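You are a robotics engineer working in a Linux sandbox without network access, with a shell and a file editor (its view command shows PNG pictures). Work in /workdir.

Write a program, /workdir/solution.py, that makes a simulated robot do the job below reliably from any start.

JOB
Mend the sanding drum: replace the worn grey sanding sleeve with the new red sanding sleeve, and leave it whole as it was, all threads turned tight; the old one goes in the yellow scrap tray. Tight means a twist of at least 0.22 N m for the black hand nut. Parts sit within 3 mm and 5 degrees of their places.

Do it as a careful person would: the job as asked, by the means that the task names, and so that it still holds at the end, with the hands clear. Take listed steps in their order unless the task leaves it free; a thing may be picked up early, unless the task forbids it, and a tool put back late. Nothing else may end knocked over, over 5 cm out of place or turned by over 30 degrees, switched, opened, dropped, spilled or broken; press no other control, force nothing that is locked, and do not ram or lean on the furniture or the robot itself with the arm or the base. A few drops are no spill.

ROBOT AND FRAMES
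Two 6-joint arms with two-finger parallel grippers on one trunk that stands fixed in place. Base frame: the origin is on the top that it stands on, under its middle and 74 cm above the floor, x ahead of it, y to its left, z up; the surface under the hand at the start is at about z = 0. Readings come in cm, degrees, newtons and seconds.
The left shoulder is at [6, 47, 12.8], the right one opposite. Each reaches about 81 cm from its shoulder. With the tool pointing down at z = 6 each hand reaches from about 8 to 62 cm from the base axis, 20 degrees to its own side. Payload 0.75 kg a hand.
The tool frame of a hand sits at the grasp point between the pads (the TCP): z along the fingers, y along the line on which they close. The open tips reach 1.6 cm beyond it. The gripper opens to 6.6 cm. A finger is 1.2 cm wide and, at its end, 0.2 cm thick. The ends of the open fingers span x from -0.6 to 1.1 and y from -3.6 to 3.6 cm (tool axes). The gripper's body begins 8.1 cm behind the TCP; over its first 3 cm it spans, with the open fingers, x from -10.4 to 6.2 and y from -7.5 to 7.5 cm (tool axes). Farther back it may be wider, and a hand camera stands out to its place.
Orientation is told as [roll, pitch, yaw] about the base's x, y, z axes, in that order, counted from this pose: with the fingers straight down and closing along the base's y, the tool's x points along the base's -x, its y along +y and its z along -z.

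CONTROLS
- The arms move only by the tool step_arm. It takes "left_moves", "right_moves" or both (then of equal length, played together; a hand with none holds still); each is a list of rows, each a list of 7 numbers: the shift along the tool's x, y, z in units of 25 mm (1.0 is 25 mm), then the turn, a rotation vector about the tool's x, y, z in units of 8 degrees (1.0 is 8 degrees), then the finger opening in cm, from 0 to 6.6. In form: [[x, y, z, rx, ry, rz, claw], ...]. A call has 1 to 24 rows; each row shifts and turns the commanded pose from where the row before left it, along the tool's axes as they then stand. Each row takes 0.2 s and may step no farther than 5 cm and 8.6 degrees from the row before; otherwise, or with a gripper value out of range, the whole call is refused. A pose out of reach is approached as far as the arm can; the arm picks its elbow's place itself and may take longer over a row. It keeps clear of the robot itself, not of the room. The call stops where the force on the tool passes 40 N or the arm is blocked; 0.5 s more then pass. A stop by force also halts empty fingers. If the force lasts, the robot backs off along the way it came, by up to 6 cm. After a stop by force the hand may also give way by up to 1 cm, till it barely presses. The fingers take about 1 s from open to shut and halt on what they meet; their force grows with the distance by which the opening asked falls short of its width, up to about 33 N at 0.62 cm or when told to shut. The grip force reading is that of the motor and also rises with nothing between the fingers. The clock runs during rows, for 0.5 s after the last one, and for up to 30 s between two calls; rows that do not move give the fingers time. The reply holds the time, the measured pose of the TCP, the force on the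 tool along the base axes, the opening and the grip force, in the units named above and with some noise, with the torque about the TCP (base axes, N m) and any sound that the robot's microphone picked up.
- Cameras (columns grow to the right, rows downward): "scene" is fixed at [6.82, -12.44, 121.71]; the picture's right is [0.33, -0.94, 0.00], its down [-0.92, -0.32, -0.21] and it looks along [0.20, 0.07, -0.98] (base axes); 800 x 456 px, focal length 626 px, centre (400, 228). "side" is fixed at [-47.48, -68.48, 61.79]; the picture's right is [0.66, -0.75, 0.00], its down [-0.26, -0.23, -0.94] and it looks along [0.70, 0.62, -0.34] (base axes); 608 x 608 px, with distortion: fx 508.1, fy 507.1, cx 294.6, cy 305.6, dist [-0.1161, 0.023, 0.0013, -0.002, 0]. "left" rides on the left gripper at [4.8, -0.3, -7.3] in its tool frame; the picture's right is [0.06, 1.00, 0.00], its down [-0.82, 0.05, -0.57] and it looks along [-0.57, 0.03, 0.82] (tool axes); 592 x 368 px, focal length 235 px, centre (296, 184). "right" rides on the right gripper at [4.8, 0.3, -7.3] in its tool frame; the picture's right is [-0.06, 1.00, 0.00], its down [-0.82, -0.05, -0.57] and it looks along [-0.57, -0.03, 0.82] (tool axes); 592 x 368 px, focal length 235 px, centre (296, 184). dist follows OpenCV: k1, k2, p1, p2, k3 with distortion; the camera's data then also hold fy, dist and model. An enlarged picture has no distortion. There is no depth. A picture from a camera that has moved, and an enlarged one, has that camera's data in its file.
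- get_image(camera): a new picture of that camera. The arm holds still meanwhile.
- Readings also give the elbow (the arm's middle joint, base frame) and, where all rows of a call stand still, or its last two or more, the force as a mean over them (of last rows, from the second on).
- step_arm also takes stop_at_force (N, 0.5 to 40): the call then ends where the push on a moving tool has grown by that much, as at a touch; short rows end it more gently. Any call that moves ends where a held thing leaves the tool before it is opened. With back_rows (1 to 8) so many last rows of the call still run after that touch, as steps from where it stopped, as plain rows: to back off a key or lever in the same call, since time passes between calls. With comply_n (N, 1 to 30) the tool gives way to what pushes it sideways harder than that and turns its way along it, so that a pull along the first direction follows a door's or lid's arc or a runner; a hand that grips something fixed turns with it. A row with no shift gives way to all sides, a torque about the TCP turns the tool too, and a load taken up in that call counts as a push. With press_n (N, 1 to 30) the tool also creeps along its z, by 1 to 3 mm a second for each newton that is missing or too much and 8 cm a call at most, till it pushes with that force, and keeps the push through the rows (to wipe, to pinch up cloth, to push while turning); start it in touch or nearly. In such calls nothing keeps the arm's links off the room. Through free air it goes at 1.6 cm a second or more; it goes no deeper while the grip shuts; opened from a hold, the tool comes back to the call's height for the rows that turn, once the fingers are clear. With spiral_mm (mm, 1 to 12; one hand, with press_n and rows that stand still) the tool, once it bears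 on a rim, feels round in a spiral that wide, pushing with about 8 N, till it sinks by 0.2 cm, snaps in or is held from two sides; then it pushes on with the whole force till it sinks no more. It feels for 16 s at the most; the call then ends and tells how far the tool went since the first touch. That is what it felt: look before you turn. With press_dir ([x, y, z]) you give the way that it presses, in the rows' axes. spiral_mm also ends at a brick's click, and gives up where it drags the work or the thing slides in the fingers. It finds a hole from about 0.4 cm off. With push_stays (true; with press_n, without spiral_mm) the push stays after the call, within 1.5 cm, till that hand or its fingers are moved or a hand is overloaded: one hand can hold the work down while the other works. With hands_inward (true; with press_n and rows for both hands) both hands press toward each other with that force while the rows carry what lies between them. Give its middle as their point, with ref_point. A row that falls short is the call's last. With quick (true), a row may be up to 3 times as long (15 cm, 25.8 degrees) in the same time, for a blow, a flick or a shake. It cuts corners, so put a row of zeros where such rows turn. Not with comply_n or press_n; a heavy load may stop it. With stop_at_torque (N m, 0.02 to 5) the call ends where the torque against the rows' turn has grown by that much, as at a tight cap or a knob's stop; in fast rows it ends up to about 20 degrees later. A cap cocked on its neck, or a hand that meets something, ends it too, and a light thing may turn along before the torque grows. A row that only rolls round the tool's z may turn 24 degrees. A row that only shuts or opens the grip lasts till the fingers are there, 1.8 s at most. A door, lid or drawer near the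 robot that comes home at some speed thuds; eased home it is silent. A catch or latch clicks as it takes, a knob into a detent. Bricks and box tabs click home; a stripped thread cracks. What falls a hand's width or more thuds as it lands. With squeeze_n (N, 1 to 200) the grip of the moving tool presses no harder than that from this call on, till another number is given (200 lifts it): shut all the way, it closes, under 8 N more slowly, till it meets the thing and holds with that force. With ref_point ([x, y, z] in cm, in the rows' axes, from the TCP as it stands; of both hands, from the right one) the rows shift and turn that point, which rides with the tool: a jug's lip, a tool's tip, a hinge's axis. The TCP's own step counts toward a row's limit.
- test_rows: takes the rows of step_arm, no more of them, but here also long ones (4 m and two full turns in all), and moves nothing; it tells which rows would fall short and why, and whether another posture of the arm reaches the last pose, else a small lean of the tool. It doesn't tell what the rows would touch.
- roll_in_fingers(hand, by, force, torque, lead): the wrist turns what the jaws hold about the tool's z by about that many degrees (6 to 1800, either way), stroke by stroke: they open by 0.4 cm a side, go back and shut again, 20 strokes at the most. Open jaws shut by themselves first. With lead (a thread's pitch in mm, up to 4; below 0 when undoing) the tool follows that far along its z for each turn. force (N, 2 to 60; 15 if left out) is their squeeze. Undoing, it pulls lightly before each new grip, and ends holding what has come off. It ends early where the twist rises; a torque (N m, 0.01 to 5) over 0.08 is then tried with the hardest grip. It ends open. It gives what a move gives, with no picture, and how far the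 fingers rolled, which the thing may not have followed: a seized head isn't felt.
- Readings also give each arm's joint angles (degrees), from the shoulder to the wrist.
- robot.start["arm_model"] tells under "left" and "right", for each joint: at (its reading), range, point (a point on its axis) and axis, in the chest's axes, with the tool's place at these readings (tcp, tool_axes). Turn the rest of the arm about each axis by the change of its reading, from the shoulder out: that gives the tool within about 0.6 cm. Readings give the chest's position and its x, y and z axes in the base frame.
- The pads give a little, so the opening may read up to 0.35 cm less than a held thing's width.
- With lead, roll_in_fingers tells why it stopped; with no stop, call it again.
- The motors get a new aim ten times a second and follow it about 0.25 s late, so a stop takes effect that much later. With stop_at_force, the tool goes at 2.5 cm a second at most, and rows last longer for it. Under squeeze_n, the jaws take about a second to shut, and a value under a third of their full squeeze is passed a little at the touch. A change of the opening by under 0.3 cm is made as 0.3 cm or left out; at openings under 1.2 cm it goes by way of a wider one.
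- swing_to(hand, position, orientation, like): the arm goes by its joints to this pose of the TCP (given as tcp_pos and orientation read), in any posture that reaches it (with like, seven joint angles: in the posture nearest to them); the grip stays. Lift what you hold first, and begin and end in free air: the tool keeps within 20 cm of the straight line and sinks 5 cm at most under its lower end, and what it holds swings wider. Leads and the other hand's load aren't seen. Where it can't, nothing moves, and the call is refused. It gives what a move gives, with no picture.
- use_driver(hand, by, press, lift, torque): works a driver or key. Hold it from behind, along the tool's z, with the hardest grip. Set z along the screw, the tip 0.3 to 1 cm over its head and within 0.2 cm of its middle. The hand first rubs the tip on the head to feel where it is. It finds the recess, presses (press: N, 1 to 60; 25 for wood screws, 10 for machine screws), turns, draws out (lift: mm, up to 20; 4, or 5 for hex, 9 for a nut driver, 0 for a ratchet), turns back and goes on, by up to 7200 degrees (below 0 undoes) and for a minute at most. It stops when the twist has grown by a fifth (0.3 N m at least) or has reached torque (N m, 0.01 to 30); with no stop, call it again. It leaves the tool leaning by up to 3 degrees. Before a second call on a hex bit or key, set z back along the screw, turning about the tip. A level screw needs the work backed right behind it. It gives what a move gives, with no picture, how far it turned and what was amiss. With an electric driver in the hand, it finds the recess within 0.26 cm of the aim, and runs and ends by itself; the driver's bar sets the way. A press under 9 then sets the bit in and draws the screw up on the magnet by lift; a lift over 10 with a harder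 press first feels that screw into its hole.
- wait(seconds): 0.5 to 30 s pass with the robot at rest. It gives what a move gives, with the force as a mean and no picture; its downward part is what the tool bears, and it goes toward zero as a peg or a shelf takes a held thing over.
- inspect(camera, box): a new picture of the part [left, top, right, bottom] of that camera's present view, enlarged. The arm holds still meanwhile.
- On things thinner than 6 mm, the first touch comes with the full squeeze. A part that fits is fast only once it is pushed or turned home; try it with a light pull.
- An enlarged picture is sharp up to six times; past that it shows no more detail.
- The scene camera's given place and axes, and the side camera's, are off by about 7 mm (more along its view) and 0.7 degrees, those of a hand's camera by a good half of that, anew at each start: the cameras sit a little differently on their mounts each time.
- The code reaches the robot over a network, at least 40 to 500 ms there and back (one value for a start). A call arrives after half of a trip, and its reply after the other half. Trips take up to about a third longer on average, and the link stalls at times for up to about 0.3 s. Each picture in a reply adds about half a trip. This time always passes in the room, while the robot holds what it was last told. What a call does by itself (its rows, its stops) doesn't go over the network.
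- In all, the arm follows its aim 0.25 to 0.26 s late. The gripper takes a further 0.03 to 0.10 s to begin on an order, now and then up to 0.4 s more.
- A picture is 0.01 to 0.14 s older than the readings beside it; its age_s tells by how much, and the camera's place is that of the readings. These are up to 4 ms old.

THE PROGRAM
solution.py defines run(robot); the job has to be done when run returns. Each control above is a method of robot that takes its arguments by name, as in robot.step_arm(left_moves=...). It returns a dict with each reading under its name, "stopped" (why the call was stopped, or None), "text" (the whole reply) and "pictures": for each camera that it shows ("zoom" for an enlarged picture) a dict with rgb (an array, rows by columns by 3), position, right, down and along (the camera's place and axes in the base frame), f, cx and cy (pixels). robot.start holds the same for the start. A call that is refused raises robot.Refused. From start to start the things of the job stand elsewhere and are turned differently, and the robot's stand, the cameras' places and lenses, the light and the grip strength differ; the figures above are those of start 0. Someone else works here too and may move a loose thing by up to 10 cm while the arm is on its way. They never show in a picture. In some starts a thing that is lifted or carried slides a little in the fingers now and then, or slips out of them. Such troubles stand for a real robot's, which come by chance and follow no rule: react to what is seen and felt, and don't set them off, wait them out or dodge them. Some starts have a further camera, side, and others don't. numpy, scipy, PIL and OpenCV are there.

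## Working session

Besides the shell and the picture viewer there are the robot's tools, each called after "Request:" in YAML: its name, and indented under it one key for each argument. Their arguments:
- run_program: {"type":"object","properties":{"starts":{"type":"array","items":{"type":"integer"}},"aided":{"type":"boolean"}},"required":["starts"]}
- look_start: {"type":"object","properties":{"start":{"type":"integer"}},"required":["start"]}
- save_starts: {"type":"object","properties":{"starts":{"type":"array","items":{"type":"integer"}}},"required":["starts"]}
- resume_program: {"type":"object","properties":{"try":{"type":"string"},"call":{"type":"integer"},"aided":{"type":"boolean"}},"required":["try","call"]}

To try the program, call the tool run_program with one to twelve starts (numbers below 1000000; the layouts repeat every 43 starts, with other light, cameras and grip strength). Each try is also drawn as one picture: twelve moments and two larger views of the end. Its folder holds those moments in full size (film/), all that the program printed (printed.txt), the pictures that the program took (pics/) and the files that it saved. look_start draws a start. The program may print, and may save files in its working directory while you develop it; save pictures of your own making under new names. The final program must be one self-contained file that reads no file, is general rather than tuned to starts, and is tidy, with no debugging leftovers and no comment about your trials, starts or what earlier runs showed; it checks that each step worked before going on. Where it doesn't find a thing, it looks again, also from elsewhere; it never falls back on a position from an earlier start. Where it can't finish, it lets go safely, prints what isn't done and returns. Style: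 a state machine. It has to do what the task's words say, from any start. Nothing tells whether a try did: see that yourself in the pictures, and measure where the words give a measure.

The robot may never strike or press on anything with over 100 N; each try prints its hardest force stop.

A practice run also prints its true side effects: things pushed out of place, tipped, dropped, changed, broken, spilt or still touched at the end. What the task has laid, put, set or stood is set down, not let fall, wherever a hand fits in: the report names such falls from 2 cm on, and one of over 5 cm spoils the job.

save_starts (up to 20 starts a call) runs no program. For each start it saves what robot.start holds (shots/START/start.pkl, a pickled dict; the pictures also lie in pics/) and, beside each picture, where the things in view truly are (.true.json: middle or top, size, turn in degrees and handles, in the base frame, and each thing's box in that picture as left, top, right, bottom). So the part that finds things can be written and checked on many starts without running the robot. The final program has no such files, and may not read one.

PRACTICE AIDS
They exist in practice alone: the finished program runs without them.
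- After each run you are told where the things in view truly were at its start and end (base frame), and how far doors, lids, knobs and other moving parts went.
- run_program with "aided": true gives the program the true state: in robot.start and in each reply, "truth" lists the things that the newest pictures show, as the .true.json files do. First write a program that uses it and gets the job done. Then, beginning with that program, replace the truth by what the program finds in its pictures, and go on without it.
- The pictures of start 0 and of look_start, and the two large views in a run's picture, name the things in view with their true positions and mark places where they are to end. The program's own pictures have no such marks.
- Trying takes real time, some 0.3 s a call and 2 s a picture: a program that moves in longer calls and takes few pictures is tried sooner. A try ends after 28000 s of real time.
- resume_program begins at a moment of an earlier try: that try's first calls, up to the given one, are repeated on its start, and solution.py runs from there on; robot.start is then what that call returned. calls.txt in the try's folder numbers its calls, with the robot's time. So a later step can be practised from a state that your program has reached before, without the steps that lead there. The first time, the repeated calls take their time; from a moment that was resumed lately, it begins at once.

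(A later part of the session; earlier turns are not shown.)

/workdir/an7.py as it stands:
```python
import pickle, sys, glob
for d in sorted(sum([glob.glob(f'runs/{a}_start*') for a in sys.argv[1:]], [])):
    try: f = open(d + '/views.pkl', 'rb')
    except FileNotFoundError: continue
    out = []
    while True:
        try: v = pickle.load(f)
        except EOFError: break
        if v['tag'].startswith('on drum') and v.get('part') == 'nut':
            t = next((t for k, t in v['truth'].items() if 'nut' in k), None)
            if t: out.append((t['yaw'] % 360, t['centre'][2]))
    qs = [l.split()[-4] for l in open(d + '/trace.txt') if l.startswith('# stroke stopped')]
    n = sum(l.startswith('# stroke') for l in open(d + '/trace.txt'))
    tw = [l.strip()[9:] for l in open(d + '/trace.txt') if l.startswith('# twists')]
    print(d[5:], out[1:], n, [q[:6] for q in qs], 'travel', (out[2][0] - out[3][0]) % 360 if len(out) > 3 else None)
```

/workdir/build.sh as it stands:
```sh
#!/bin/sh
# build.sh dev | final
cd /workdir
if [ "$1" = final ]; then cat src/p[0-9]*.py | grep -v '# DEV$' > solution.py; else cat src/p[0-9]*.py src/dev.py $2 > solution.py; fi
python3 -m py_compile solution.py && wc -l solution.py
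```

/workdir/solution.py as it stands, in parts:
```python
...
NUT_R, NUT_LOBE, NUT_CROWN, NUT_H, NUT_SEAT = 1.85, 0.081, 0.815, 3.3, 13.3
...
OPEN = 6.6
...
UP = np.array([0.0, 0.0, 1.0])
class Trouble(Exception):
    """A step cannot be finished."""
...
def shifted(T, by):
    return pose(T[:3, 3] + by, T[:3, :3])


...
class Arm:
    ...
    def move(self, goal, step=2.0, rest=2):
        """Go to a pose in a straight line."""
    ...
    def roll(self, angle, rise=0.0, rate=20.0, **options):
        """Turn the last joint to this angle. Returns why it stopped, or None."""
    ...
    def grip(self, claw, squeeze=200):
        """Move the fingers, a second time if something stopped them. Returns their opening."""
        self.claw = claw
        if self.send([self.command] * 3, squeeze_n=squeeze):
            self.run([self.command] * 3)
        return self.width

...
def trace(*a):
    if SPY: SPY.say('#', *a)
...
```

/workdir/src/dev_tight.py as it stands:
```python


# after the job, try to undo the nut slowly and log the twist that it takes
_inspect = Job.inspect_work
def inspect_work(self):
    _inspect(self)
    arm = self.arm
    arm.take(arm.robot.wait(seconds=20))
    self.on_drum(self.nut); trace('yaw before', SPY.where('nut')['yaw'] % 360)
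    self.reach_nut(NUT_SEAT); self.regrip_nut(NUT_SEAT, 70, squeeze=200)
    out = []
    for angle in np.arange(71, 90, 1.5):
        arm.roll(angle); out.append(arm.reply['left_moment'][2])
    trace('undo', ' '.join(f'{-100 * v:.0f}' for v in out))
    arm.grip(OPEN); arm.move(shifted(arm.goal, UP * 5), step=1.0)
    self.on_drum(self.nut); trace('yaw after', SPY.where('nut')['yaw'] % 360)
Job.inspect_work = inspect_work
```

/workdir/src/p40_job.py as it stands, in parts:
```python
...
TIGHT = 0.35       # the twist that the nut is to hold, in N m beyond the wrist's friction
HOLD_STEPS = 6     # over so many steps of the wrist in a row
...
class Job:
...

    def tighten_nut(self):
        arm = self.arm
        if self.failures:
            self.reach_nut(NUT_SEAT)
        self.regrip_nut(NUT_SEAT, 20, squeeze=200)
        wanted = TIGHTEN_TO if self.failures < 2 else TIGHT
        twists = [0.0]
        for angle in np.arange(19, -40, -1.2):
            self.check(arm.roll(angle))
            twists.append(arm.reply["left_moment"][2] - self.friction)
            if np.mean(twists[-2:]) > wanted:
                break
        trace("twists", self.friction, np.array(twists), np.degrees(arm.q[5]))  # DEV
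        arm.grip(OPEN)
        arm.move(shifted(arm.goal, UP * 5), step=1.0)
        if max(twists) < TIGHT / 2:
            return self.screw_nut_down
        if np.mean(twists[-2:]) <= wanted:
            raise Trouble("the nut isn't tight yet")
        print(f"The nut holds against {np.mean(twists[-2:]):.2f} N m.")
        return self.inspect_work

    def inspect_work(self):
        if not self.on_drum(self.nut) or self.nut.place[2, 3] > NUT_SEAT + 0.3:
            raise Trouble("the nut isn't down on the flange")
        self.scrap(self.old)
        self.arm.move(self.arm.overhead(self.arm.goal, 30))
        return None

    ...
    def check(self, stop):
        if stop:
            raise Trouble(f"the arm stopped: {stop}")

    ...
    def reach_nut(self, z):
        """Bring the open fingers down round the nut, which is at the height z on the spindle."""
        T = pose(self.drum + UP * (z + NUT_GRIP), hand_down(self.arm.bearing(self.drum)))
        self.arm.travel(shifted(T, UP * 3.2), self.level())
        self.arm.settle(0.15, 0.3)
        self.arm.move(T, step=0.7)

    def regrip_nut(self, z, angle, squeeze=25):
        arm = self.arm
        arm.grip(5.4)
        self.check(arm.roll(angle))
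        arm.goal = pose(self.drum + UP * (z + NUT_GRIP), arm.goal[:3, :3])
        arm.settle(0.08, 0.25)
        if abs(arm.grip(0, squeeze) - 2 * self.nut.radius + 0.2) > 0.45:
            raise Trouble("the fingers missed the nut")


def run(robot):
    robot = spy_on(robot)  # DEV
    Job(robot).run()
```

Request:
run_program:
  starts: [212,213,147,156,210,211,9,5]
  aided: true

```text
start 212: the program crashed; ended at 893 s after 462 calls; force stops 0; side effects: sd knob is still touched; picture: runs/049_start212/film.png
truly, at the start (base frame, cm): new red sanding sleeve middle [9.7, 15.3, 3.8], turned -62.0 degrees; aluminium drum flange middle [30.8, 14.7, 12.7], turned -90.0 degrees; black hand nut middle [30.8, 14.7, 15.0], turned -90.0 degrees; worn grey sanding sleeve middle [30.8, 14.7, 8.4], turned -90.0 degrees; yellow scrap tray top [19.7, 29.2, 0.4], turned -86.0 degrees; leaflet middle [54.2, -44.8, 13.3], turned -90.0 degrees; yellow scrap tray middle [19.7, 29.2, 1.8], turned -86.0 degrees; leaflet middle [50.0, 22.7, 13.3], turned -92.0 degrees; cork backing block middle [21.8, -21.8, 1.5], turned -90.0 degrees; turned cherry bowl middle [34.8, -16.3, 2.8], turned -90.0 degrees
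truly, at the end (base frame, cm): rubber drum core middle [30.8, 14.7, 8.4], turned -89.0 degrees; new red sanding sleeve middle [30.9, 14.7, 8.4], turned -24.0 degrees; aluminium drum flange middle [30.9, 14.7, 12.7], turned -117.0 degrees; black hand nut middle [30.8, 14.7, 14.9], turned 155.0 degrees; worn grey sanding sleeve middle [20.5, 28.4, 4.2], turned -92.0 degrees; yellow scrap tray top [19.7, 29.2, 0.4], turned -86.0 degrees; leaflet middle [50.0, 22.7, 13.3], turned -92.0 degrees; yellow scrap tray middle [19.7, 29.2, 1.8], turned -86.0 degrees; leaflet middle [54.2, -44.8, 13.3], turned -90.0 degrees; turned cherry bowl middle [34.8, -16.3, 2.8], turned -90.0 degrees; cork backing block middle [21.8, -21.8, 1.5], turned -90.0 degrees
park_flange: the arm stopped: stopped in row 7 (left hand): the held thing left the tool; the commanded pose is now the measured one
park_flange: the arm stopped: stopped in row 4 (left hand): the held thing left the tool; the commanded pose is now the measured one
fit_new_sleeve: the new sleeve isn't as it was
Traceback (most recent call last):
  File "solution.py", line 1577, in run
    Job(robot).run()
    ~~~~~~~~~~~~~~^^
  File "solution.py", line 1004, in run
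    state, self.failures = state(), 0
                           ~~~~~^^
  File "solution.py", line 1143, in tighten_nut
    wanted = TIGHTEN_TO if self.failures < 2 else TIGHT
             ^^^^^^^^^^
NameError: name 'TIGHTEN_TO' is not defined

start 213: the program crashed; ended at 767 s after 446 calls; force stops 0; side effects: sd knob is still touched; picture: runs/049_start213/film.png
truly, at the start (base frame, cm): new red sanding sleeve middle [23.9, 19.0, 3.8], turned 80.0 degrees; aluminium drum flange middle [30.8, 14.7, 12.7], turned -90.0 degrees; black hand nut middle [30.8, 14.7, 15.0], turned -90.0 degrees; worn grey sanding sleeve middle [30.8, 14.7, 8.4], turned -90.0 degrees; yellow scrap tray top [22.7, 33.7, 0.4], turned -65.0 degrees; leaflet middle [50.9, 24.5, 13.3], turned -86.0 degrees; leaflet middle [54.2, -44.8, 13.3], turned -90.0 degrees; yellow scrap tray middle [22.7, 33.7, 1.8], turned -65.0 degrees; cork backing block middle [21.8, -21.8, 1.5], turned -90.0 degrees; turned cherry bowl middle [34.8, -16.3, 2.8], turned -90.0 degrees
truly, at the end (base frame, cm): rubber drum core middle [30.8, 14.7, 8.4], turned -91.0 degrees; new red sanding sleeve middle [30.9, 14.8, 8.4], turned 54.0 degrees; aluminium drum flange middle [30.9, 14.7, 12.7], turned -89.0 degrees; black hand nut middle [30.8, 14.7, 14.9], turned 149.0 degrees; worn grey sanding sleeve middle [24.2, 32.5, 4.2], turned -77.0 degrees; yellow scrap tray top [22.7, 33.7, 0.4], turned -65.0 degrees; leaflet middle [50.9, 24.5, 13.3], turned -86.0 degrees; yellow scrap tray middle [22.7, 33.7, 1.8], turned -65.0 degrees; leaflet middle [54.2, -44.8, 13.3], turned -90.0 degrees; turned cherry bowl middle [34.8, -16.3, 2.8], turned -90.0 degrees; cork backing block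 middle [21.8, -21.8, 1.5], turned -90.0 degrees
Traceback (most recent call last):
  File "solution.py", line 1577, in run
    Job(robot).run()
    ~~~~~~~~~~~~~~^^
  File "solution.py", line 1004, in run
    state, self.failures = state(), 0
                           ~~~~~^^
  File "solution.py", line 1143, in tighten_nut
    wanted = TIGHTEN_TO if self.failures < 2 else TIGHT
             ^^^^^^^^^^
NameError: name 'TIGHTEN_TO' is not defined

start 147: the program crashed; ended at 781 s after 427 calls; force stops 0; side effects: sd knob is still touched; picture: runs/049_start147/film.png
truly, at the start (base frame, cm): new red sanding sleeve middle [23.3, 2.0, 3.8], turned 50.0 degrees; aluminium drum flange middle [30.8, 14.7, 12.7], turned -90.0 degrees; black hand nut middle [30.8, 14.7, 15.0], turned -90.0 degrees; worn grey sanding sleeve middle [30.8, 14.7, 8.4], turned -90.0 degrees; yellow scrap tray top [32.8, 29.0, 0.4], turned -101.0 degrees; leaflet middle [54.2, -44.8, 13.3], turned -90.0 degrees; yellow scrap tray middle [32.8, 29.0, 1.8], turned -101.0 degrees; leaflet middle [52.8, 21.2, 13.3], turned -88.0 degrees; cork backing block middle [21.8, -21.8, 1.5], turned -90.0 degrees; turned cherry bowl middle [34.8, -16.3, 2.8], turned -90.0 degrees
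truly, at the end (base frame, cm): rubber drum core middle [30.8, 14.7, 8.4], turned -91.0 degrees; new red sanding sleeve middle [30.9, 14.6, 8.4], turned 55.0 degrees; aluminium drum flange middle [30.8, 14.6, 12.7], turned -89.0 degrees; black hand nut middle [30.8, 14.7, 14.9], turned 162.0 degrees; worn grey sanding sleeve middle [32.8, 28.9, 4.2], turned -72.0 degrees; yellow scrap tray top [32.8, 29.0, 0.4], turned -101.0 degrees; yellow scrap tray middle [32.8, 29.0, 1.8], turned -101.0 degrees; leaflet middle [52.8, 21.2, 13.3], turned -88.0 degrees; leaflet middle [54.2, -44.8, 13.3], turned -90.0 degrees; turned cherry bowl middle [34.8, -16.3, 2.8], turned -90.0 degrees; cork backing block middle [21.8, -21.8, 1.5], turned -90.0 degrees
fit_new_sleeve: the new sleeve isn't as it was
Traceback (most recent call last):
  File "solution.py", line 1577, in run
    Job(robot).run()
    ~~~~~~~~~~~~~~^^
  File "solution.py", line 1004, in run
    state, self.failures = state(), 0
                           ~~~~~^^
  File "solution.py", line 1143, in tighten_nut
    wanted = TIGHTEN_TO if self.failures < 2 else TIGHT
             ^^^^^^^^^^
NameError: name 'TIGHTEN_TO' is not defined

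start 156: the program crashed; ended at 992 s after 501 calls; force stops 0; side effects: sd knob is still touched; picture: runs/049_start156/film.png
truly, at the start (base frame, cm): new red sanding sleeve middle [19.0, 9.6, 3.8], turned -85.0 degrees; aluminium drum flange middle [40.8, 14.7, 12.7], turned -90.0 degrees; black hand nut middle [40.8, 14.7, 15.0], turned -90.0 degrees; worn grey sanding sleeve middle [40.8, 14.7, 8.4], turned -90.0 degrees; yellow scrap tray top [34.4, 31.2, 0.4], turned -117.0 degrees; yellow scrap tray middle [34.4, 31.2, 1.8], turned -117.0 degrees; leaflet middle [56.6, 21.7, 13.3], turned -90.0 degrees; cork backing block middle [31.8, -21.8, 1.5], turned -90.0 degrees; leaflet middle [64.2, -44.8, 13.3], turned -90.0 degrees
truly, at the end (base frame, cm): rubber drum core middle [40.8, 14.7, 8.4], turned -88.0 degrees; new red sanding sleeve middle [41.0, 14.7, 8.4], turned -58.0 degrees; aluminium drum flange middle [40.8, 14.8, 12.7], turned -82.0 degrees; black hand nut middle [40.8, 14.7, 14.9], turned 127.0 degrees; worn grey sanding sleeve middle [34.6, 31.2, 4.2], turned -76.0 degrees; yellow scrap tray top [34.4, 31.2, 0.4], turned -117.0 degrees; leaflet middle [56.6, 21.7, 13.3], turned -90.0 degrees; yellow scrap tray middle [34.4, 31.2, 1.8], turned -117.0 degrees; turned cherry bowl middle [44.8, -16.3, 2.8], turned -90.0 degrees; cork backing block middle [31.8, -21.8, 1.5], turned -90.0 degrees; leaflet middle [64.2, -44.8, 13.3], turned -90.0 degrees
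Traceback (most recent call last):
  File "solution.py", line 1577, in run
    Job(robot).run()
    ~~~~~~~~~~~~~~^^
  File "solution.py", line 1004, in run
    state, self.failures = state(), 0
                           ~~~~~^^
  File "solution.py", line 1143, in tighten_nut
    wanted = TIGHTEN_TO if self.failures < 2 else TIGHT
             ^^^^^^^^^^
NameError: name 'TIGHTEN_TO' is not defined

start 210: the program crashed; ended at 730 s after 422 calls; force stops 0; side effects: sd knob is still touched; picture: runs/049_start210/film.png
truly, at the start (base frame, cm): new red sanding sleeve middle [35.0, 2.0, 3.8], turned -152.0 degrees; aluminium drum flange middle [30.8, 14.7, 12.7], turned -90.0 degrees; black hand nut middle [30.8, 14.7, 15.0], turned -90.0 degrees; worn grey sanding sleeve middle [30.8, 14.7, 8.4], turned -90.0 degrees; yellow scrap tray top [21.6, 30.5, 0.4], turned -69.0 degrees; yellow scrap tray middle [21.6, 30.5, 1.8], turned -69.0 degrees; leaflet middle [54.2, -44.8, 13.3], turned -90.0 degrees; leaflet middle [53.0, 22.1, 13.3], turned -92.0 degrees; cork backing block middle [21.8, -21.8, 1.5], turned -90.0 degrees; turned cherry bowl middle [34.8, -16.3, 2.8], turned -90.0 degrees
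truly, at the end (base frame, cm): rubber drum core middle [30.8, 14.7, 8.4], turned -90.0 degrees; new red sanding sleeve middle [30.9, 14.7, 8.4], turned -149.0 degrees; aluminium drum flange middle [30.8, 14.8, 12.7], turned -90.0 degrees; black hand nut middle [30.8, 14.7, 14.9], turned 165.0 degrees; worn grey sanding sleeve middle [22.6, 29.4, 4.2], turned -85.0 degrees; yellow scrap tray top [21.6, 30.5, 0.4], turned -69.0 degrees; yellow scrap tray middle [21.6, 30.5, 1.8], turned -69.0 degrees; leaflet middle [53.0, 22.1, 13.3], turned -92.0 degrees; leaflet middle [54.2, -44.8, 13.3], turned -90.0 degrees; turned cherry bowl middle [34.8, -16.3, 2.8], turned -90.0 degrees; cork backing block middle [21.8, -21.8, 1.5], turned -90.0 degrees
Traceback (most recent call last):
  File "solution.py", line 1577, in run
    Job(robot).run()
    ~~~~~~~~~~~~~~^^
  File "solution.py", line 1004, in run
    state, self.failures = state(), 0
                           ~~~~~^^
  File "solution.py", line 1143, in tighten_nut
    wanted = TIGHTEN_TO if self.failures < 2 else TIGHT
             ^^^^^^^^^^
NameError: name 'TIGHTEN_TO' is not defined

start 211: the program crashed; ended at 774 s after 437 calls; force stops 0; side effects: sd knob is still touched; picture: runs/049_start211/film.png
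truly, at the start (base frame, cm): new red sanding sleeve middle [33.6, 6.6, 3.8], turned 46.0 degrees; aluminium drum flange middle [40.8, 19.7, 12.7], turned -90.0 degrees; black hand nut middle [40.8, 19.7, 15.0], turned -90.0 degrees; worn grey sanding sleeve middle [40.8, 19.7, 8.4], turned -90.0 degrees; yellow scrap tray top [26.8, 35.8, 0.4], turned -126.0 degrees; yellow scrap tray middle [26.8, 35.8, 1.8], turned -126.0 degrees; leaflet middle [59.8, 29.1, 13.3], turned -82.0 degrees; leaflet middle [64.2, -39.8, 13.3], turned -90.0 degrees; cork backing block middle [31.8, -16.8, 1.5], turned -90.0 degrees
truly, at the end (base frame, cm): rubber drum core middle [40.8, 19.7, 8.4], turned -90.0 degrees; new red sanding sleeve middle [40.8, 19.8, 8.4], turned 64.0 degrees; aluminium drum flange middle [40.8, 19.7, 12.7], turned -90.0 degrees; black hand nut middle [40.8, 19.7, 14.9], turned 150.0 degrees; worn grey sanding sleeve middle [26.8, 35.9, 4.2], turned -79.0 degrees; leaflet middle [59.8, 29.1, 13.3], turned -82.0 degrees; yellow scrap tray middle [26.8, 35.8, 1.8], turned -126.0 degrees; turned cherry bowl middle [44.8, -11.3, 2.8], turned -90.0 degrees; cork backing block middle [31.8, -16.8, 1.5], turned -90.0 degrees; leaflet middle [64.2, -39.8, 13.3], turned -90.0 degrees
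Traceback (most recent call last):
  File "solution.py", line 1577, in run
    Job(robot).run()
    ~~~~~~~~~~~~~~^^
  File "solution.py", line 1004, in run
    state, self.failures = state(), 0
                           ~~~~~^^
  File "solution.py", line 1143, in tighten_nut
    wanted = TIGHTEN_TO if self.failures < 2 else TIGHT
             ^^^^^^^^^^
NameError: name 'TIGHTEN_TO' is not defined

start 9: the program crashed; ended at 790 s after 453 calls; force stops 0; side effects: sd knob is still touched; picture: runs/049_start9/film.png
truly, at the start (base frame, cm): new red sanding sleeve middle [17.8, 7.1, 3.8], turned -16.0 degrees; aluminium drum flange middle [40.8, 14.7, 12.7], turned -90.0 degrees; black hand nut middle [40.8, 14.7, 15.0], turned -90.0 degrees; worn grey sanding sleeve middle [40.8, 14.7, 8.4], turned -90.0 degrees; yellow scrap tray top [39.2, 32.0, 0.4], turned -92.0 degrees; yellow scrap tray middle [39.2, 32.0, 1.8], turned -92.0 degrees; cork backing block middle [31.8, -21.8, 1.5], turned -90.0 degrees; leaflet middle [59.5, 21.5, 13.3], turned -88.0 degrees; leaflet middle [64.2, -44.8, 13.3], turned -90.0 degrees
truly, at the end (base frame, cm): rubber drum core middle [40.8, 14.7, 8.4], turned -88.0 degrees; new red sanding sleeve middle [40.8, 14.8, 8.4], turned 14.0 degrees; aluminium drum flange middle [40.7, 14.7, 12.7], turned -80.0 degrees; black hand nut middle [40.8, 14.7, 14.9], turned 151.0 degrees; worn grey sanding sleeve middle [39.2, 32.1, 4.2], turned -70.0 degrees; yellow scrap tray top [39.2, 31.9, 0.4], turned -92.0 degrees; leaflet middle [59.5, 21.5, 13.3], turned -88.0 degrees; yellow scrap tray middle [39.2, 31.9, 1.8], turned -92.0 degrees; turned cherry bowl middle [44.8, -16.3, 2.8], turned -90.0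 degrees; cork backing block middle [31.8, -21.8, 1.5], turned -90.0 degrees; leaflet middle [64.2, -44.8, 13.3], turned -90.0 degrees
fit_flange: the flange isn't as it was
Traceback (most recent call last):
  File "solution.py", line 1577, in run
    Job(robot).run()
    ~~~~~~~~~~~~~~^^
  File "solution.py", line 1004, in run
    state, self.failures = state(), 0
                           ~~~~~^^
  File "solution.py", line 1143, in tighten_nut
    wanted = TIGHTEN_TO if self.failures < 2 else TIGHT
             ^^^^^^^^^^
NameError: name 'TIGHTEN_TO' is not defined

start 5: the program crashed; ended at 780 s after 447 calls; force stops 0; side effects: sd knob is still touched; picture: runs/049_start5/film.png
truly, at the start (base frame, cm): new red sanding sleeve middle [41.5, 6.6, 3.8], turned 170.0 degrees; aluminium drum flange middle [35.8, 19.7, 12.7], turned -90.0 degrees; black hand nut middle [35.8, 19.7, 15.0], turned -90.0 degrees; worn grey sanding sleeve middle [35.8, 19.7, 8.4], turned -90.0 degrees; yellow scrap tray top [21.2, 33.6, 0.4], turned -101.0 degrees; yellow scrap tray middle [21.2, 33.6, 1.8], turned -101.0 degrees; leaflet middle [57.4, 33.2, 13.3], turned -85.0 degrees; leaflet middle [59.2, -39.8, 13.3], turned -90.0 degrees; cork backing block middle [26.8, -16.8, 1.5], turned -90.0 degrees
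truly, at the end (base frame, cm): rubber drum core middle [35.8, 19.7, 8.3], turned -91.0 degrees; new red sanding sleeve middle [35.8, 19.6, 8.3], turned 176.0 degrees; aluminium drum flange middle [35.8, 19.6, 12.7], turned -80.0 degrees; black hand nut middle [35.8, 19.7, 14.9], turned 164.0 degrees; worn grey sanding sleeve middle [22.7, 32.1, 4.2], turned -88.0 degrees; yellow scrap tray top [21.3, 33.6, 0.4], turned -101.0 degrees; yellow scrap tray middle [21.3, 33.6, 1.8], turned -101.0 degrees; leaflet middle [57.4, 33.2, 13.3], turned -85.0 degrees; turned cherry bowl middle [39.8, -11.3, 2.8], turned -90.0 degrees; leaflet middle [59.2, -39.8, 13.3], turned -90.0 degrees; cork backing block middle [26.8, -16.8, 1.5], turned -90.0 degrees
park_flange: the arm stopped: stopped in row 1 (left hand): the held thing left the tool; the commanded pose is now the measured one
park_flange: the flange isn't as it was
Traceback (most recent call last):
  File "solution.py", line 1577, in run
    Job(robot).run()
    ~~~~~~~~~~~~~~^^
  File "solution.py", line 1004, in run
    state, self.failures = state(), 0
                           ~~~~~^^
  File "solution.py", line 1143, in tighten_nut
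    wanted = TIGHTEN_TO if self.failures < 2 else TIGHT
             ^^^^^^^^^^
NameError: name 'TIGHTEN_TO' is not defined
```

```bash
cd /workdir && for d in runs/049_start*; do echo "== $d"; grep "^# \(twists\|undo\|yaw\)" $d/trace.txt; done; python3 an7.py 049 | sed 's/\[(.*)\]//'
```

```text
== runs/049_start147
== runs/049_start156
== runs/049_start210
== runs/049_start211
== runs/049_start212
== runs/049_start213
== runs/049_start5
== runs/049_start9
049_start147  7 ['-104.7'] travel None
049_start156  7 ['-103.2'] travel None
049_start210  7 ['-101.6'] travel None
049_start211  7 ['-117.6'] travel None
049_start212  7 ['-117.4'] travel None
049_start213  7 ['-118.3'] travel None
049_start5  7 ['-106.7'] travel None
049_start9  7 ['-118.2'] travel None
```

```bash
cd /workdir && cat ed.py | head -12; python3 - <<'EOF'
J = 'src/p40_job.py'
s = open(J).read()
a, b = s.index('    def tighten_nut(self):'), s.index('    def inspect_work(self):')
s = s[:a] + '''    def tighten_nut(self):
        """Turn the nut till it binds, and again till a fresh grip finds that it has stayed so."""
        arm = self.arm
        if self.failures:
            self.reach_nut(NUT_SEAT)
        for attempt in range(6):
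            twists = self.twist_nut(-20 if attempt % 2 else 30, TIGHT if self.failures < 2 else 0.75 * TIGHT)
            holds = attempt > 0 and len(twists) <= HOLD_STEPS + 1
            if holds or max(twists) < TIGHT / 2:
                break
        arm.grip(OPEN)
        arm.move(shifted(arm.goal, UP * 5), step=1.0)
        if max(twists) < TIGHT / 2:
            return self.screw_nut_down
        if not holds:
            raise Trouble("the nut isn't tight yet")
        print(f"The nut holds against {np.median(twists):.2f} N m.")
        return self.inspect_work

''' + s[b:]
assert s.count('raise Trouble("the fingers missed the nut")') == 1
s = s.replace('''            raise Trouble("the fingers missed the nut")
''', '''            raise Trouble("the fingers missed the nut")

    def twist_nut(self, start, wanted):
        """With the hardest grip, turn the wrist on from the angle start till the twist stays above
        what is wanted. Returns the twist after each step."""
        arm, twists = self.arm, []
        self.regrip_nut(NUT_SEAT, start, squeeze=200)
        for angle in start - np.arange(2, 60, 2):
            self.check(arm.roll(angle))
            twists.append(arm.reply["left_moment"][2] - self.friction)
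            if len(twists) >= HOLD_STEPS and min(twists[-HOLD_STEPS:]) > wanted:
                break
        trace("twists", " ".join(f"{100 * twist:.0f}" for twist in twists))  # DEV
        return twists
''')
open(J, 'w').write(s)
EOF
./build.sh dev src/dev_tight.py; grep -n "TIGHT\|HOLD_STEPS" solution.py; python3 -m pyflakes solution.py 2>&1 | head -5
```

```text
def sub(f,a,b):
    f='/workdir/src/'+f; s=open(f).read(); assert s.count(a)==1,(f,a,s.count(a)); open(f,'w').write(s.replace(a,b))
def between(f,a,b,new):
    f='/workdir/src/'+f; s=open(f).read(); assert s.count(a)==1,(f,a,s.count(a)); i=s.index(a); j=s.index(b,i); open(f,'w').write(s[:i]+new+s[j:])
B,V,S,P,A,J='p10_base.py p20_vision.py p25_search.py p28_parts.py p30_arm.py p40_job.py'.split()
1654 solution.py
977:TIGHT = 0.35       # the twist that the nut is to hold, in N m beyond the wrist's friction
978:HOLD_STEPS = 6     # over so many steps of the wrist in a row
1144:            twists = self.twist_nut(-20 if attempt % 2 else 30, TIGHT if self.failures < 2 else 0.75 * TIGHT)
1145:            holds = attempt > 0 and len(twists) <= HOLD_STEPS + 1
1146:            if holds or max(twists) < TIGHT / 2:
1150:        if max(twists) < TIGHT / 2:
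1579:            if len(twists) >= HOLD_STEPS and min(twists[-HOLD_STEPS:]) > wanted:
python3.13: No module named pyflakes
```

```bash
cd /workdir && ls && cat build.sh && grep -n "def tighten_nut" -B3 -A60 src/p40_job.py | head -150
```

```text
__pycache__
an1.py
an2.py
an3.py
an4.py
an5.py
an6.py
an7.py
build.sh
cal.pkl
devlib.py
e1.py
e2.py
e3.py
e4.py
e5.py
e6.py
e7.py
e8.py
e_cal.py
ed.py
exp_head.py
final_v1.py
final_v2.py
fit0.py
flange_views.pkl
kin.py
lib.py
pics
runs
shots
solution.py
src
src_v1
start0
stats.py
summ.py
t_ang.py
t_fing.py
t_fing2.py
t_fing3.py
t_first.py
t_fl.py
t_geo.py
t_jump.py
t_piv.py
t_rim.py
t_rim2.py
t_room.py
t_scene.py
t_spot.py
t_tilt.py
t_v.py
tr.py
v1.py
v10.py
v2.py
v3.py
v4.py
v5.py
v6.py
v7.py
v8.py
v9.py
viz
vtools.py
x_head.py
#!/bin/sh
# build.sh dev | final
cd /workdir
if [ "$1" = final ]; then cat src/p[0-9]*.py | grep -v '# DEV$' > solution.py; else cat src/p[0-9]*.py src/dev.py $2 > solution.py; fi
python3 -m py_compile solution.py && wc -l solution.py
173-        self.friction = np.median(running)
174-        return self.tighten_nut
175-
176:    def tighten_nut(self):
177-        """Turn the nut till it binds, and again till a fresh grip finds that it has stayed so."""
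178-        arm = self.arm
179-        if self.failures:
180-            self.reach_nut(NUT_SEAT)
181-        for attempt in range(6):
182-            twists = self.twist_nut(-20 if attempt % 2 else 30, TIGHT if self.failures < 2 else 0.75 * TIGHT)
183-            holds = attempt > 0 and len(twists) <= HOLD_STEPS + 1
184-            if holds or max(twists) < TIGHT / 2:
185-                break
186-        arm.grip(OPEN)
187-        arm.move(shifted(arm.goal, UP * 5), step=1.0)
188-        if max(twists) < TIGHT / 2:
189-            return self.screw_nut_down
190-        if not holds:
191-            raise Trouble("the nut isn't tight yet")
192-        print(f"The nut holds against {np.median(twists):.2f} N m.")
193-        return self.inspect_work
194-
195-    def inspect_work(self):
196-        if not self.on_drum(self.nut) or self.nut.place[2, 3] > NUT_SEAT + 0.3:
197-            raise Trouble("the nut isn't down on the flange")
198-        self.scrap(self.old)
199-        self.arm.move(self.arm.overhead(self.arm.goal, 30))
200-        return None
201-
202-    # ------------------------------------------------------------ looking
203-
204-    def sight_drum(self, near):
205-        """Look at the drum from all round and calibrate the arm on it. Returns its place."""
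206-        arm, sightings, agreeing = self.arm, [], 0
207-        bearing = arm.bearing(near)
208-        arm.travel(self.vantage(near, 4), 28)
209-        arm.find_fingers()
210-        found = peaks(drum_score(arm.look()) * (np.linalg.norm(GRID - near[:2], axis=-1) < 12), 0.3, 1)
211-        if not found:
212-            raise Trouble("the drum isn't where it seemed to be")
213-        near = found[0][1]
214-        drum = pose(near)
215-        for out, side, z, yaw, lean in SIGHTS:
216-            place = drum[:3, 3] + turn(UP * np.radians(bearing)) @ [out, side, z]
217-            arm.travel(pose(place, hand_down(bearing + yaw, lean)), z - 2)
218-            view = arm.look(carry(drum, UP * 10), 15 if sightings else 22)
219-            T, share = fit_drum(view, drum)
220-            if share > 0.62:
221-                sightings.append((view.q, inverse(view.camera) @ T))
222-                drum, agreeing = arm.calibrate(sightings, near)
223-                trace("cal", round(share, 2), agreeing, np.degrees(arm.offsets), drum[:3, 3])  # DEV
224-        if agreeing < 5:
225-            raise Trouble("what looked like the drum doesn't match it")
226-        return drum[:3, 3]
227-
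228-    def upright(self, place, z=0.0):
229-        return pose([place[0], place[1], z], turn(UP * np.radians(self.arm.bearing(place))))
230-
231-    def vantage(self, place, back, z=29.0):
232-        """A pose of the hand, this far back from a place, from which its camera sees it."""
233-        arm = self.arm
234-        wish = np.linalg.norm((place - arm.chain.shoulder)[:2]) - back
235-        far = np.clip(wish, 25, 46)
236-        bearing = np.clip(arm.bearing(place), np.interp(far, [30, 40], [-95, -80]), 0)
```

```bash
cd /workdir && cat src/dev_tight.py && wc -l src/*.py solution.py
```

```text
# after the job, try to undo the nut slowly and log the twist that it takes
_inspect = Job.inspect_work
def inspect_work(self):
    _inspect(self)
    arm = self.arm
    arm.take(arm.robot.wait(seconds=20))
    self.on_drum(self.nut); trace('yaw before', SPY.where('nut')['yaw'] % 360)
    self.reach_nut(NUT_SEAT); self.regrip_nut(NUT_SEAT, 70, squeeze=200)
    out = []
    for angle in np.arange(71, 90, 1.5):
        arm.roll(angle); out.append(arm.reply['left_moment'][2])
    trace('undo', ' '.join(f'{-100 * v:.0f}' for v in out))
    arm.grip(OPEN); arm.move(shifted(arm.goal, UP * 5), step=1.0)
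    self.on_drum(self.nut); trace('yaw after', SPY.where('nut')['yaw'] % 360)
Job.inspect_work = inspect_work
    50 src/dev.py
    13 src/dev_aim.py
    20 src/dev_drop.py
     7 src/dev_find.py
    33 src/dev_flange.py
    26 src/dev_noflange.py
    17 src/dev_perch.py
    22 src/dev_rim.py
     5 src/dev_skip.py
     5 src/dev_skip2.py
    38 src/dev_sweep.py
    17 src/dev_tight.py
   100 src/p10_base.py
   317 src/p20_vision.py
   115 src/p25_search.py
   122 src/p28_parts.py
   308 src/p30_arm.py
   625 src/p40_job.py
  1654 solution.py
  3494 total
```

```bash
cd /workdir && cat src/p40_job.py | sed -n 1,200p
```

```text
# ---------------------------------------------------------------- the job

# Corners of the open hand, in the tool's frame.
HAND = np.array([(x, side * y, z) for side in (-1, 1) for x, y, z in [
    (0.4, 3.6, 1.6), (1.5, 5.2, -2), (-1.5, 5.2, -2), (2.2, 6.8, -5.3), (-2.7, 6.8, -5.3), (3, 7.5, -8.1),
    (-3, 7.5, -8.1), (3, 4, -8.1), (-3, 4, -8.1), (-3, 1, -8.1), (6.2, 2, -7), (4, 2, -6.3), (6.5, 2, -10),
    (-10.4, 1.5, -10.5), (-7, 1.5, -10.5)]])
# Hand poses to see the drum from: outward, sideways, height, yaw, lean.
SIGHTS = [(-4, 0, 28, 0, 0), (-1, 0, 23, -70, 0), (-1, 0, 23, 70, 0), (-10, 0, 22, 0, 0),
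          (-3, -10, 23, 50, 0), (-4, 9, 23, -50, 0), (0, 0, 23, 0, 24), (0, 0, 22, 0, 0)]
CLEAR = 19.0       # the empty fingers pass over the whole drum above this height
CARRY = 16.3       # and what they carry passes over the bare spindle above this one
STROKE = 160.0     # a stroke turns the wrist from one side of its middle to the other by this much
NUT_GRIP = 3.0     # the TCP's height over the nut's underside while turning it
TIGHT = 0.35       # the twist that the nut is to hold, in N m beyond the wrist's friction
HOLD_STEPS = 6     # over so many steps of the wrist in a row
STEPS = ["find_drum", "unscrew_nut", "park_nut", "park_flange", "scrap_old_sleeve", "fit_new_sleeve",
         "fit_flange", "fit_nut", "screw_nut_down", "tighten_nut", "inspect_work"]


class Job:
    """A state machine: each state does one step, checks it and names the next."""

    def __init__(self, robot):
        self.troubles = (Trouble, robot.Refused, np.linalg.LinAlgError, cv2.error)
        self.arm = Arm(robot)
        self.parts = self.nut, self.flange, self.old, self.new = Nut(), Flange(), WornSleeve(), NewSleeve()
        self.drum = self.tray = self.room = None
        self.friction = 0.0
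        self.failures = 0
        self.stops = []

    def run(self):
        state = self.find_drum
        for _ in range(60):
            try:
                if self.failures:
                    self.recover()
                if self.failures == 3:
                    self.put_aside()
                trace("state", state.__name__)  # DEV
                state, self.failures = state(), 0
            except self.troubles as trouble:
                self.failures += 1
                print(f"{state.__name__}: {trouble}")
                trace("TROUBLE", state.__name__, trouble)  # DEV
            if state is None:
                print("The drum has its new sleeve, the nut is tight and the old sleeve is in the tray.")
                return
            if self.failures > 7:
                break
        self.give_up()
        print("Not done:", ", ".join(STEPS[STEPS.index(state.__name__):]).replace("_", " "))

    def recover(self):
        """Note what has left the fingers, and draw the hand up."""
        arm = self.arm
        self.stops.append(arm.goal)
        arm.send([arm.command] * 5)
        for part in self.parts:
            if part.held is not None and arm.width < part.radius:
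                part.near, part.held = part.middle(arm.tool() @ part.held), None
                trace("LOST", part.name, part.near)  # DEV
        if self.in_hand() is None:
            arm.grip(OPEN)
        arm.anchor()
        arm.move(arm.overhead(arm.goal, max(arm.height(), self.level())), step=1.0)

    def put_aside(self):
        """Set down what is held, if anything, so that it can be taken afresh."""
        part = self.in_hand()
        if part is not None:
            self.set_down(part, self.bring_over(part, self.free_spot()))

    def give_up(self):
        """Set down what is still held, and leave the hand clear."""
        for _ in range(3):
            try:
                self.recover()
                self.put_aside()
                self.recover()
                return
            except self.troubles as trouble:
                print(f"letting go: {trouble}")

    # ------------------------------------------------------------ states

    def find_drum(self):
        arm = self.arm
        scene = arm.first["scene"]
        if self.failures:
            arm.travel(pose(arm.chain.shoulder * [1, 1, 0] + [25, 0, 32], DOWN), 30)
            scene = arm.look(camera="scene")
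        found = peaks(drum_score(scene), 0.3)
        if not found:
            raise Trouble("the drum isn't in sight")
        seen_at = found[self.failures // 2 % len(found)][1]
        self.drum = self.sight_drum(seen_at)
        scene.camera = shifted(scene.camera, self.drum - seen_at)
        self.room = room_on_bench(scene)
        self.tray = next((place for _, place in peaks(tray_score(scene), 0.3)), self.drum)
        found = peaks(self.new.score(scene) * (self.before_leaflet() > 0), 0.2)
        self.new.near = found[0][1] if found else self.drum
        for part in self.nut, self.flange, self.old:
            part.near = self.drum
        return self.unscrew_nut

    def unscrew_nut(self):
        arm, nut = self.arm, self.nut
        if nut.held is not None or not self.on_drum(nut):
            return self.park_nut
        z = nut.place[2, 3]
        self.reach_nut(z)
        for _ in range(14):
            self.regrip_nut(z, -STROKE)
            self.check(arm.roll(STROKE, PITCH * STROKE / 180))
            z += PITCH * STROKE / 180
            if z > NUT_SEAT + 0.7 and arm.creep(arm.height() + 1.2, push=7):
                break
        else:
            raise Trouble("the nut doesn't come off")
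        nut.place, nut.held = None, pose(UP * NUT_GRIP, DOWN)
        arm.move(shifted(arm.goal, UP * 3), step=0.7)
        self.check(arm.roll(0))
        self.measure(nut)
        return self.park_nut

    def park_nut(self):
        if self.nut.held is None and self.on_drum(self.nut):
            return self.unscrew_nut
        self.park(self.nut)
        return self.park_flange

    def park_flange(self):
        self.park(self.flange)
        return self.scrap_old_sleeve

    def scrap_old_sleeve(self):
        self.scrap(self.old)
        return self.fit_new_sleeve

    def fit_new_sleeve(self):
        self.fit(self.new, FLANGE_SEAT, 0.4)
        return self.fit_flange

    def fit_flange(self):
        self.fit(self.flange, SPINDLE_TOP, 0.4)
        return self.fit_nut

    def fit_nut(self):
        self.fit(self.nut, SPINDLE_TOP, 1.1)
        return self.screw_nut_down

    def screw_nut_down(self):
        arm, nut = self.arm, self.nut
        if not self.on_drum(nut):
            return self.fit_nut
        z, running = nut.place[2, 3], [0.08]
        self.reach_nut(z)
        for stroke in range(10):
            self.regrip_nut(z, STROKE)
            if stroke < 2:
                arm.creep(arm.height() - 0.5, push=3)
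            stop = arm.roll(-STROKE, -PITCH * STROKE / 180, rate=5, stop_at_torque=0.2)
            z = max(NUT_SEAT, z - PITCH * STROKE / 180)
            trace("stroke", stop, np.degrees(arm.q[5]), arm.reply["left_moment"])  # DEV
            if stop and "torque" in stop:
                break
            self.check(stop)
            running.append(arm.reply["left_moment"][2])
        else:
            raise Trouble("the nut doesn't run down its thread")
        self.friction = np.median(running)
        return self.tighten_nut

    def tighten_nut(self):
        """Turn the nut till it binds, and again till a fresh grip finds that it has stayed so."""
        arm = self.arm
        if self.failures:
            self.reach_nut(NUT_SEAT)
        for attempt in range(6):
            twists = self.twist_nut(-20 if attempt % 2 else 30, TIGHT if self.failures < 2 else 0.75 * TIGHT)
            holds = attempt > 0 and len(twists) <= HOLD_STEPS + 1
            if holds or max(twists) < TIGHT / 2:
                break
        arm.grip(OPEN)
        arm.move(shifted(arm.goal, UP * 5), step=1.0)
        if max(twists) < TIGHT / 2:
            return self.screw_nut_down
        if not holds:
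            raise Trouble("the nut isn't tight yet")
        print(f"The nut holds against {np.median(twists):.2f} N m.")
        return self.inspect_work

    def inspect_work(self):
        if not self.on_drum(self.nut) or self.nut.place[2, 3] > NUT_SEAT + 0.3:
            raise Trouble("the nut isn't down on the flange")
        self.scrap(self.old)
        self.arm.move(self.arm.overhead(self.arm.goal, 30))
        return None
```

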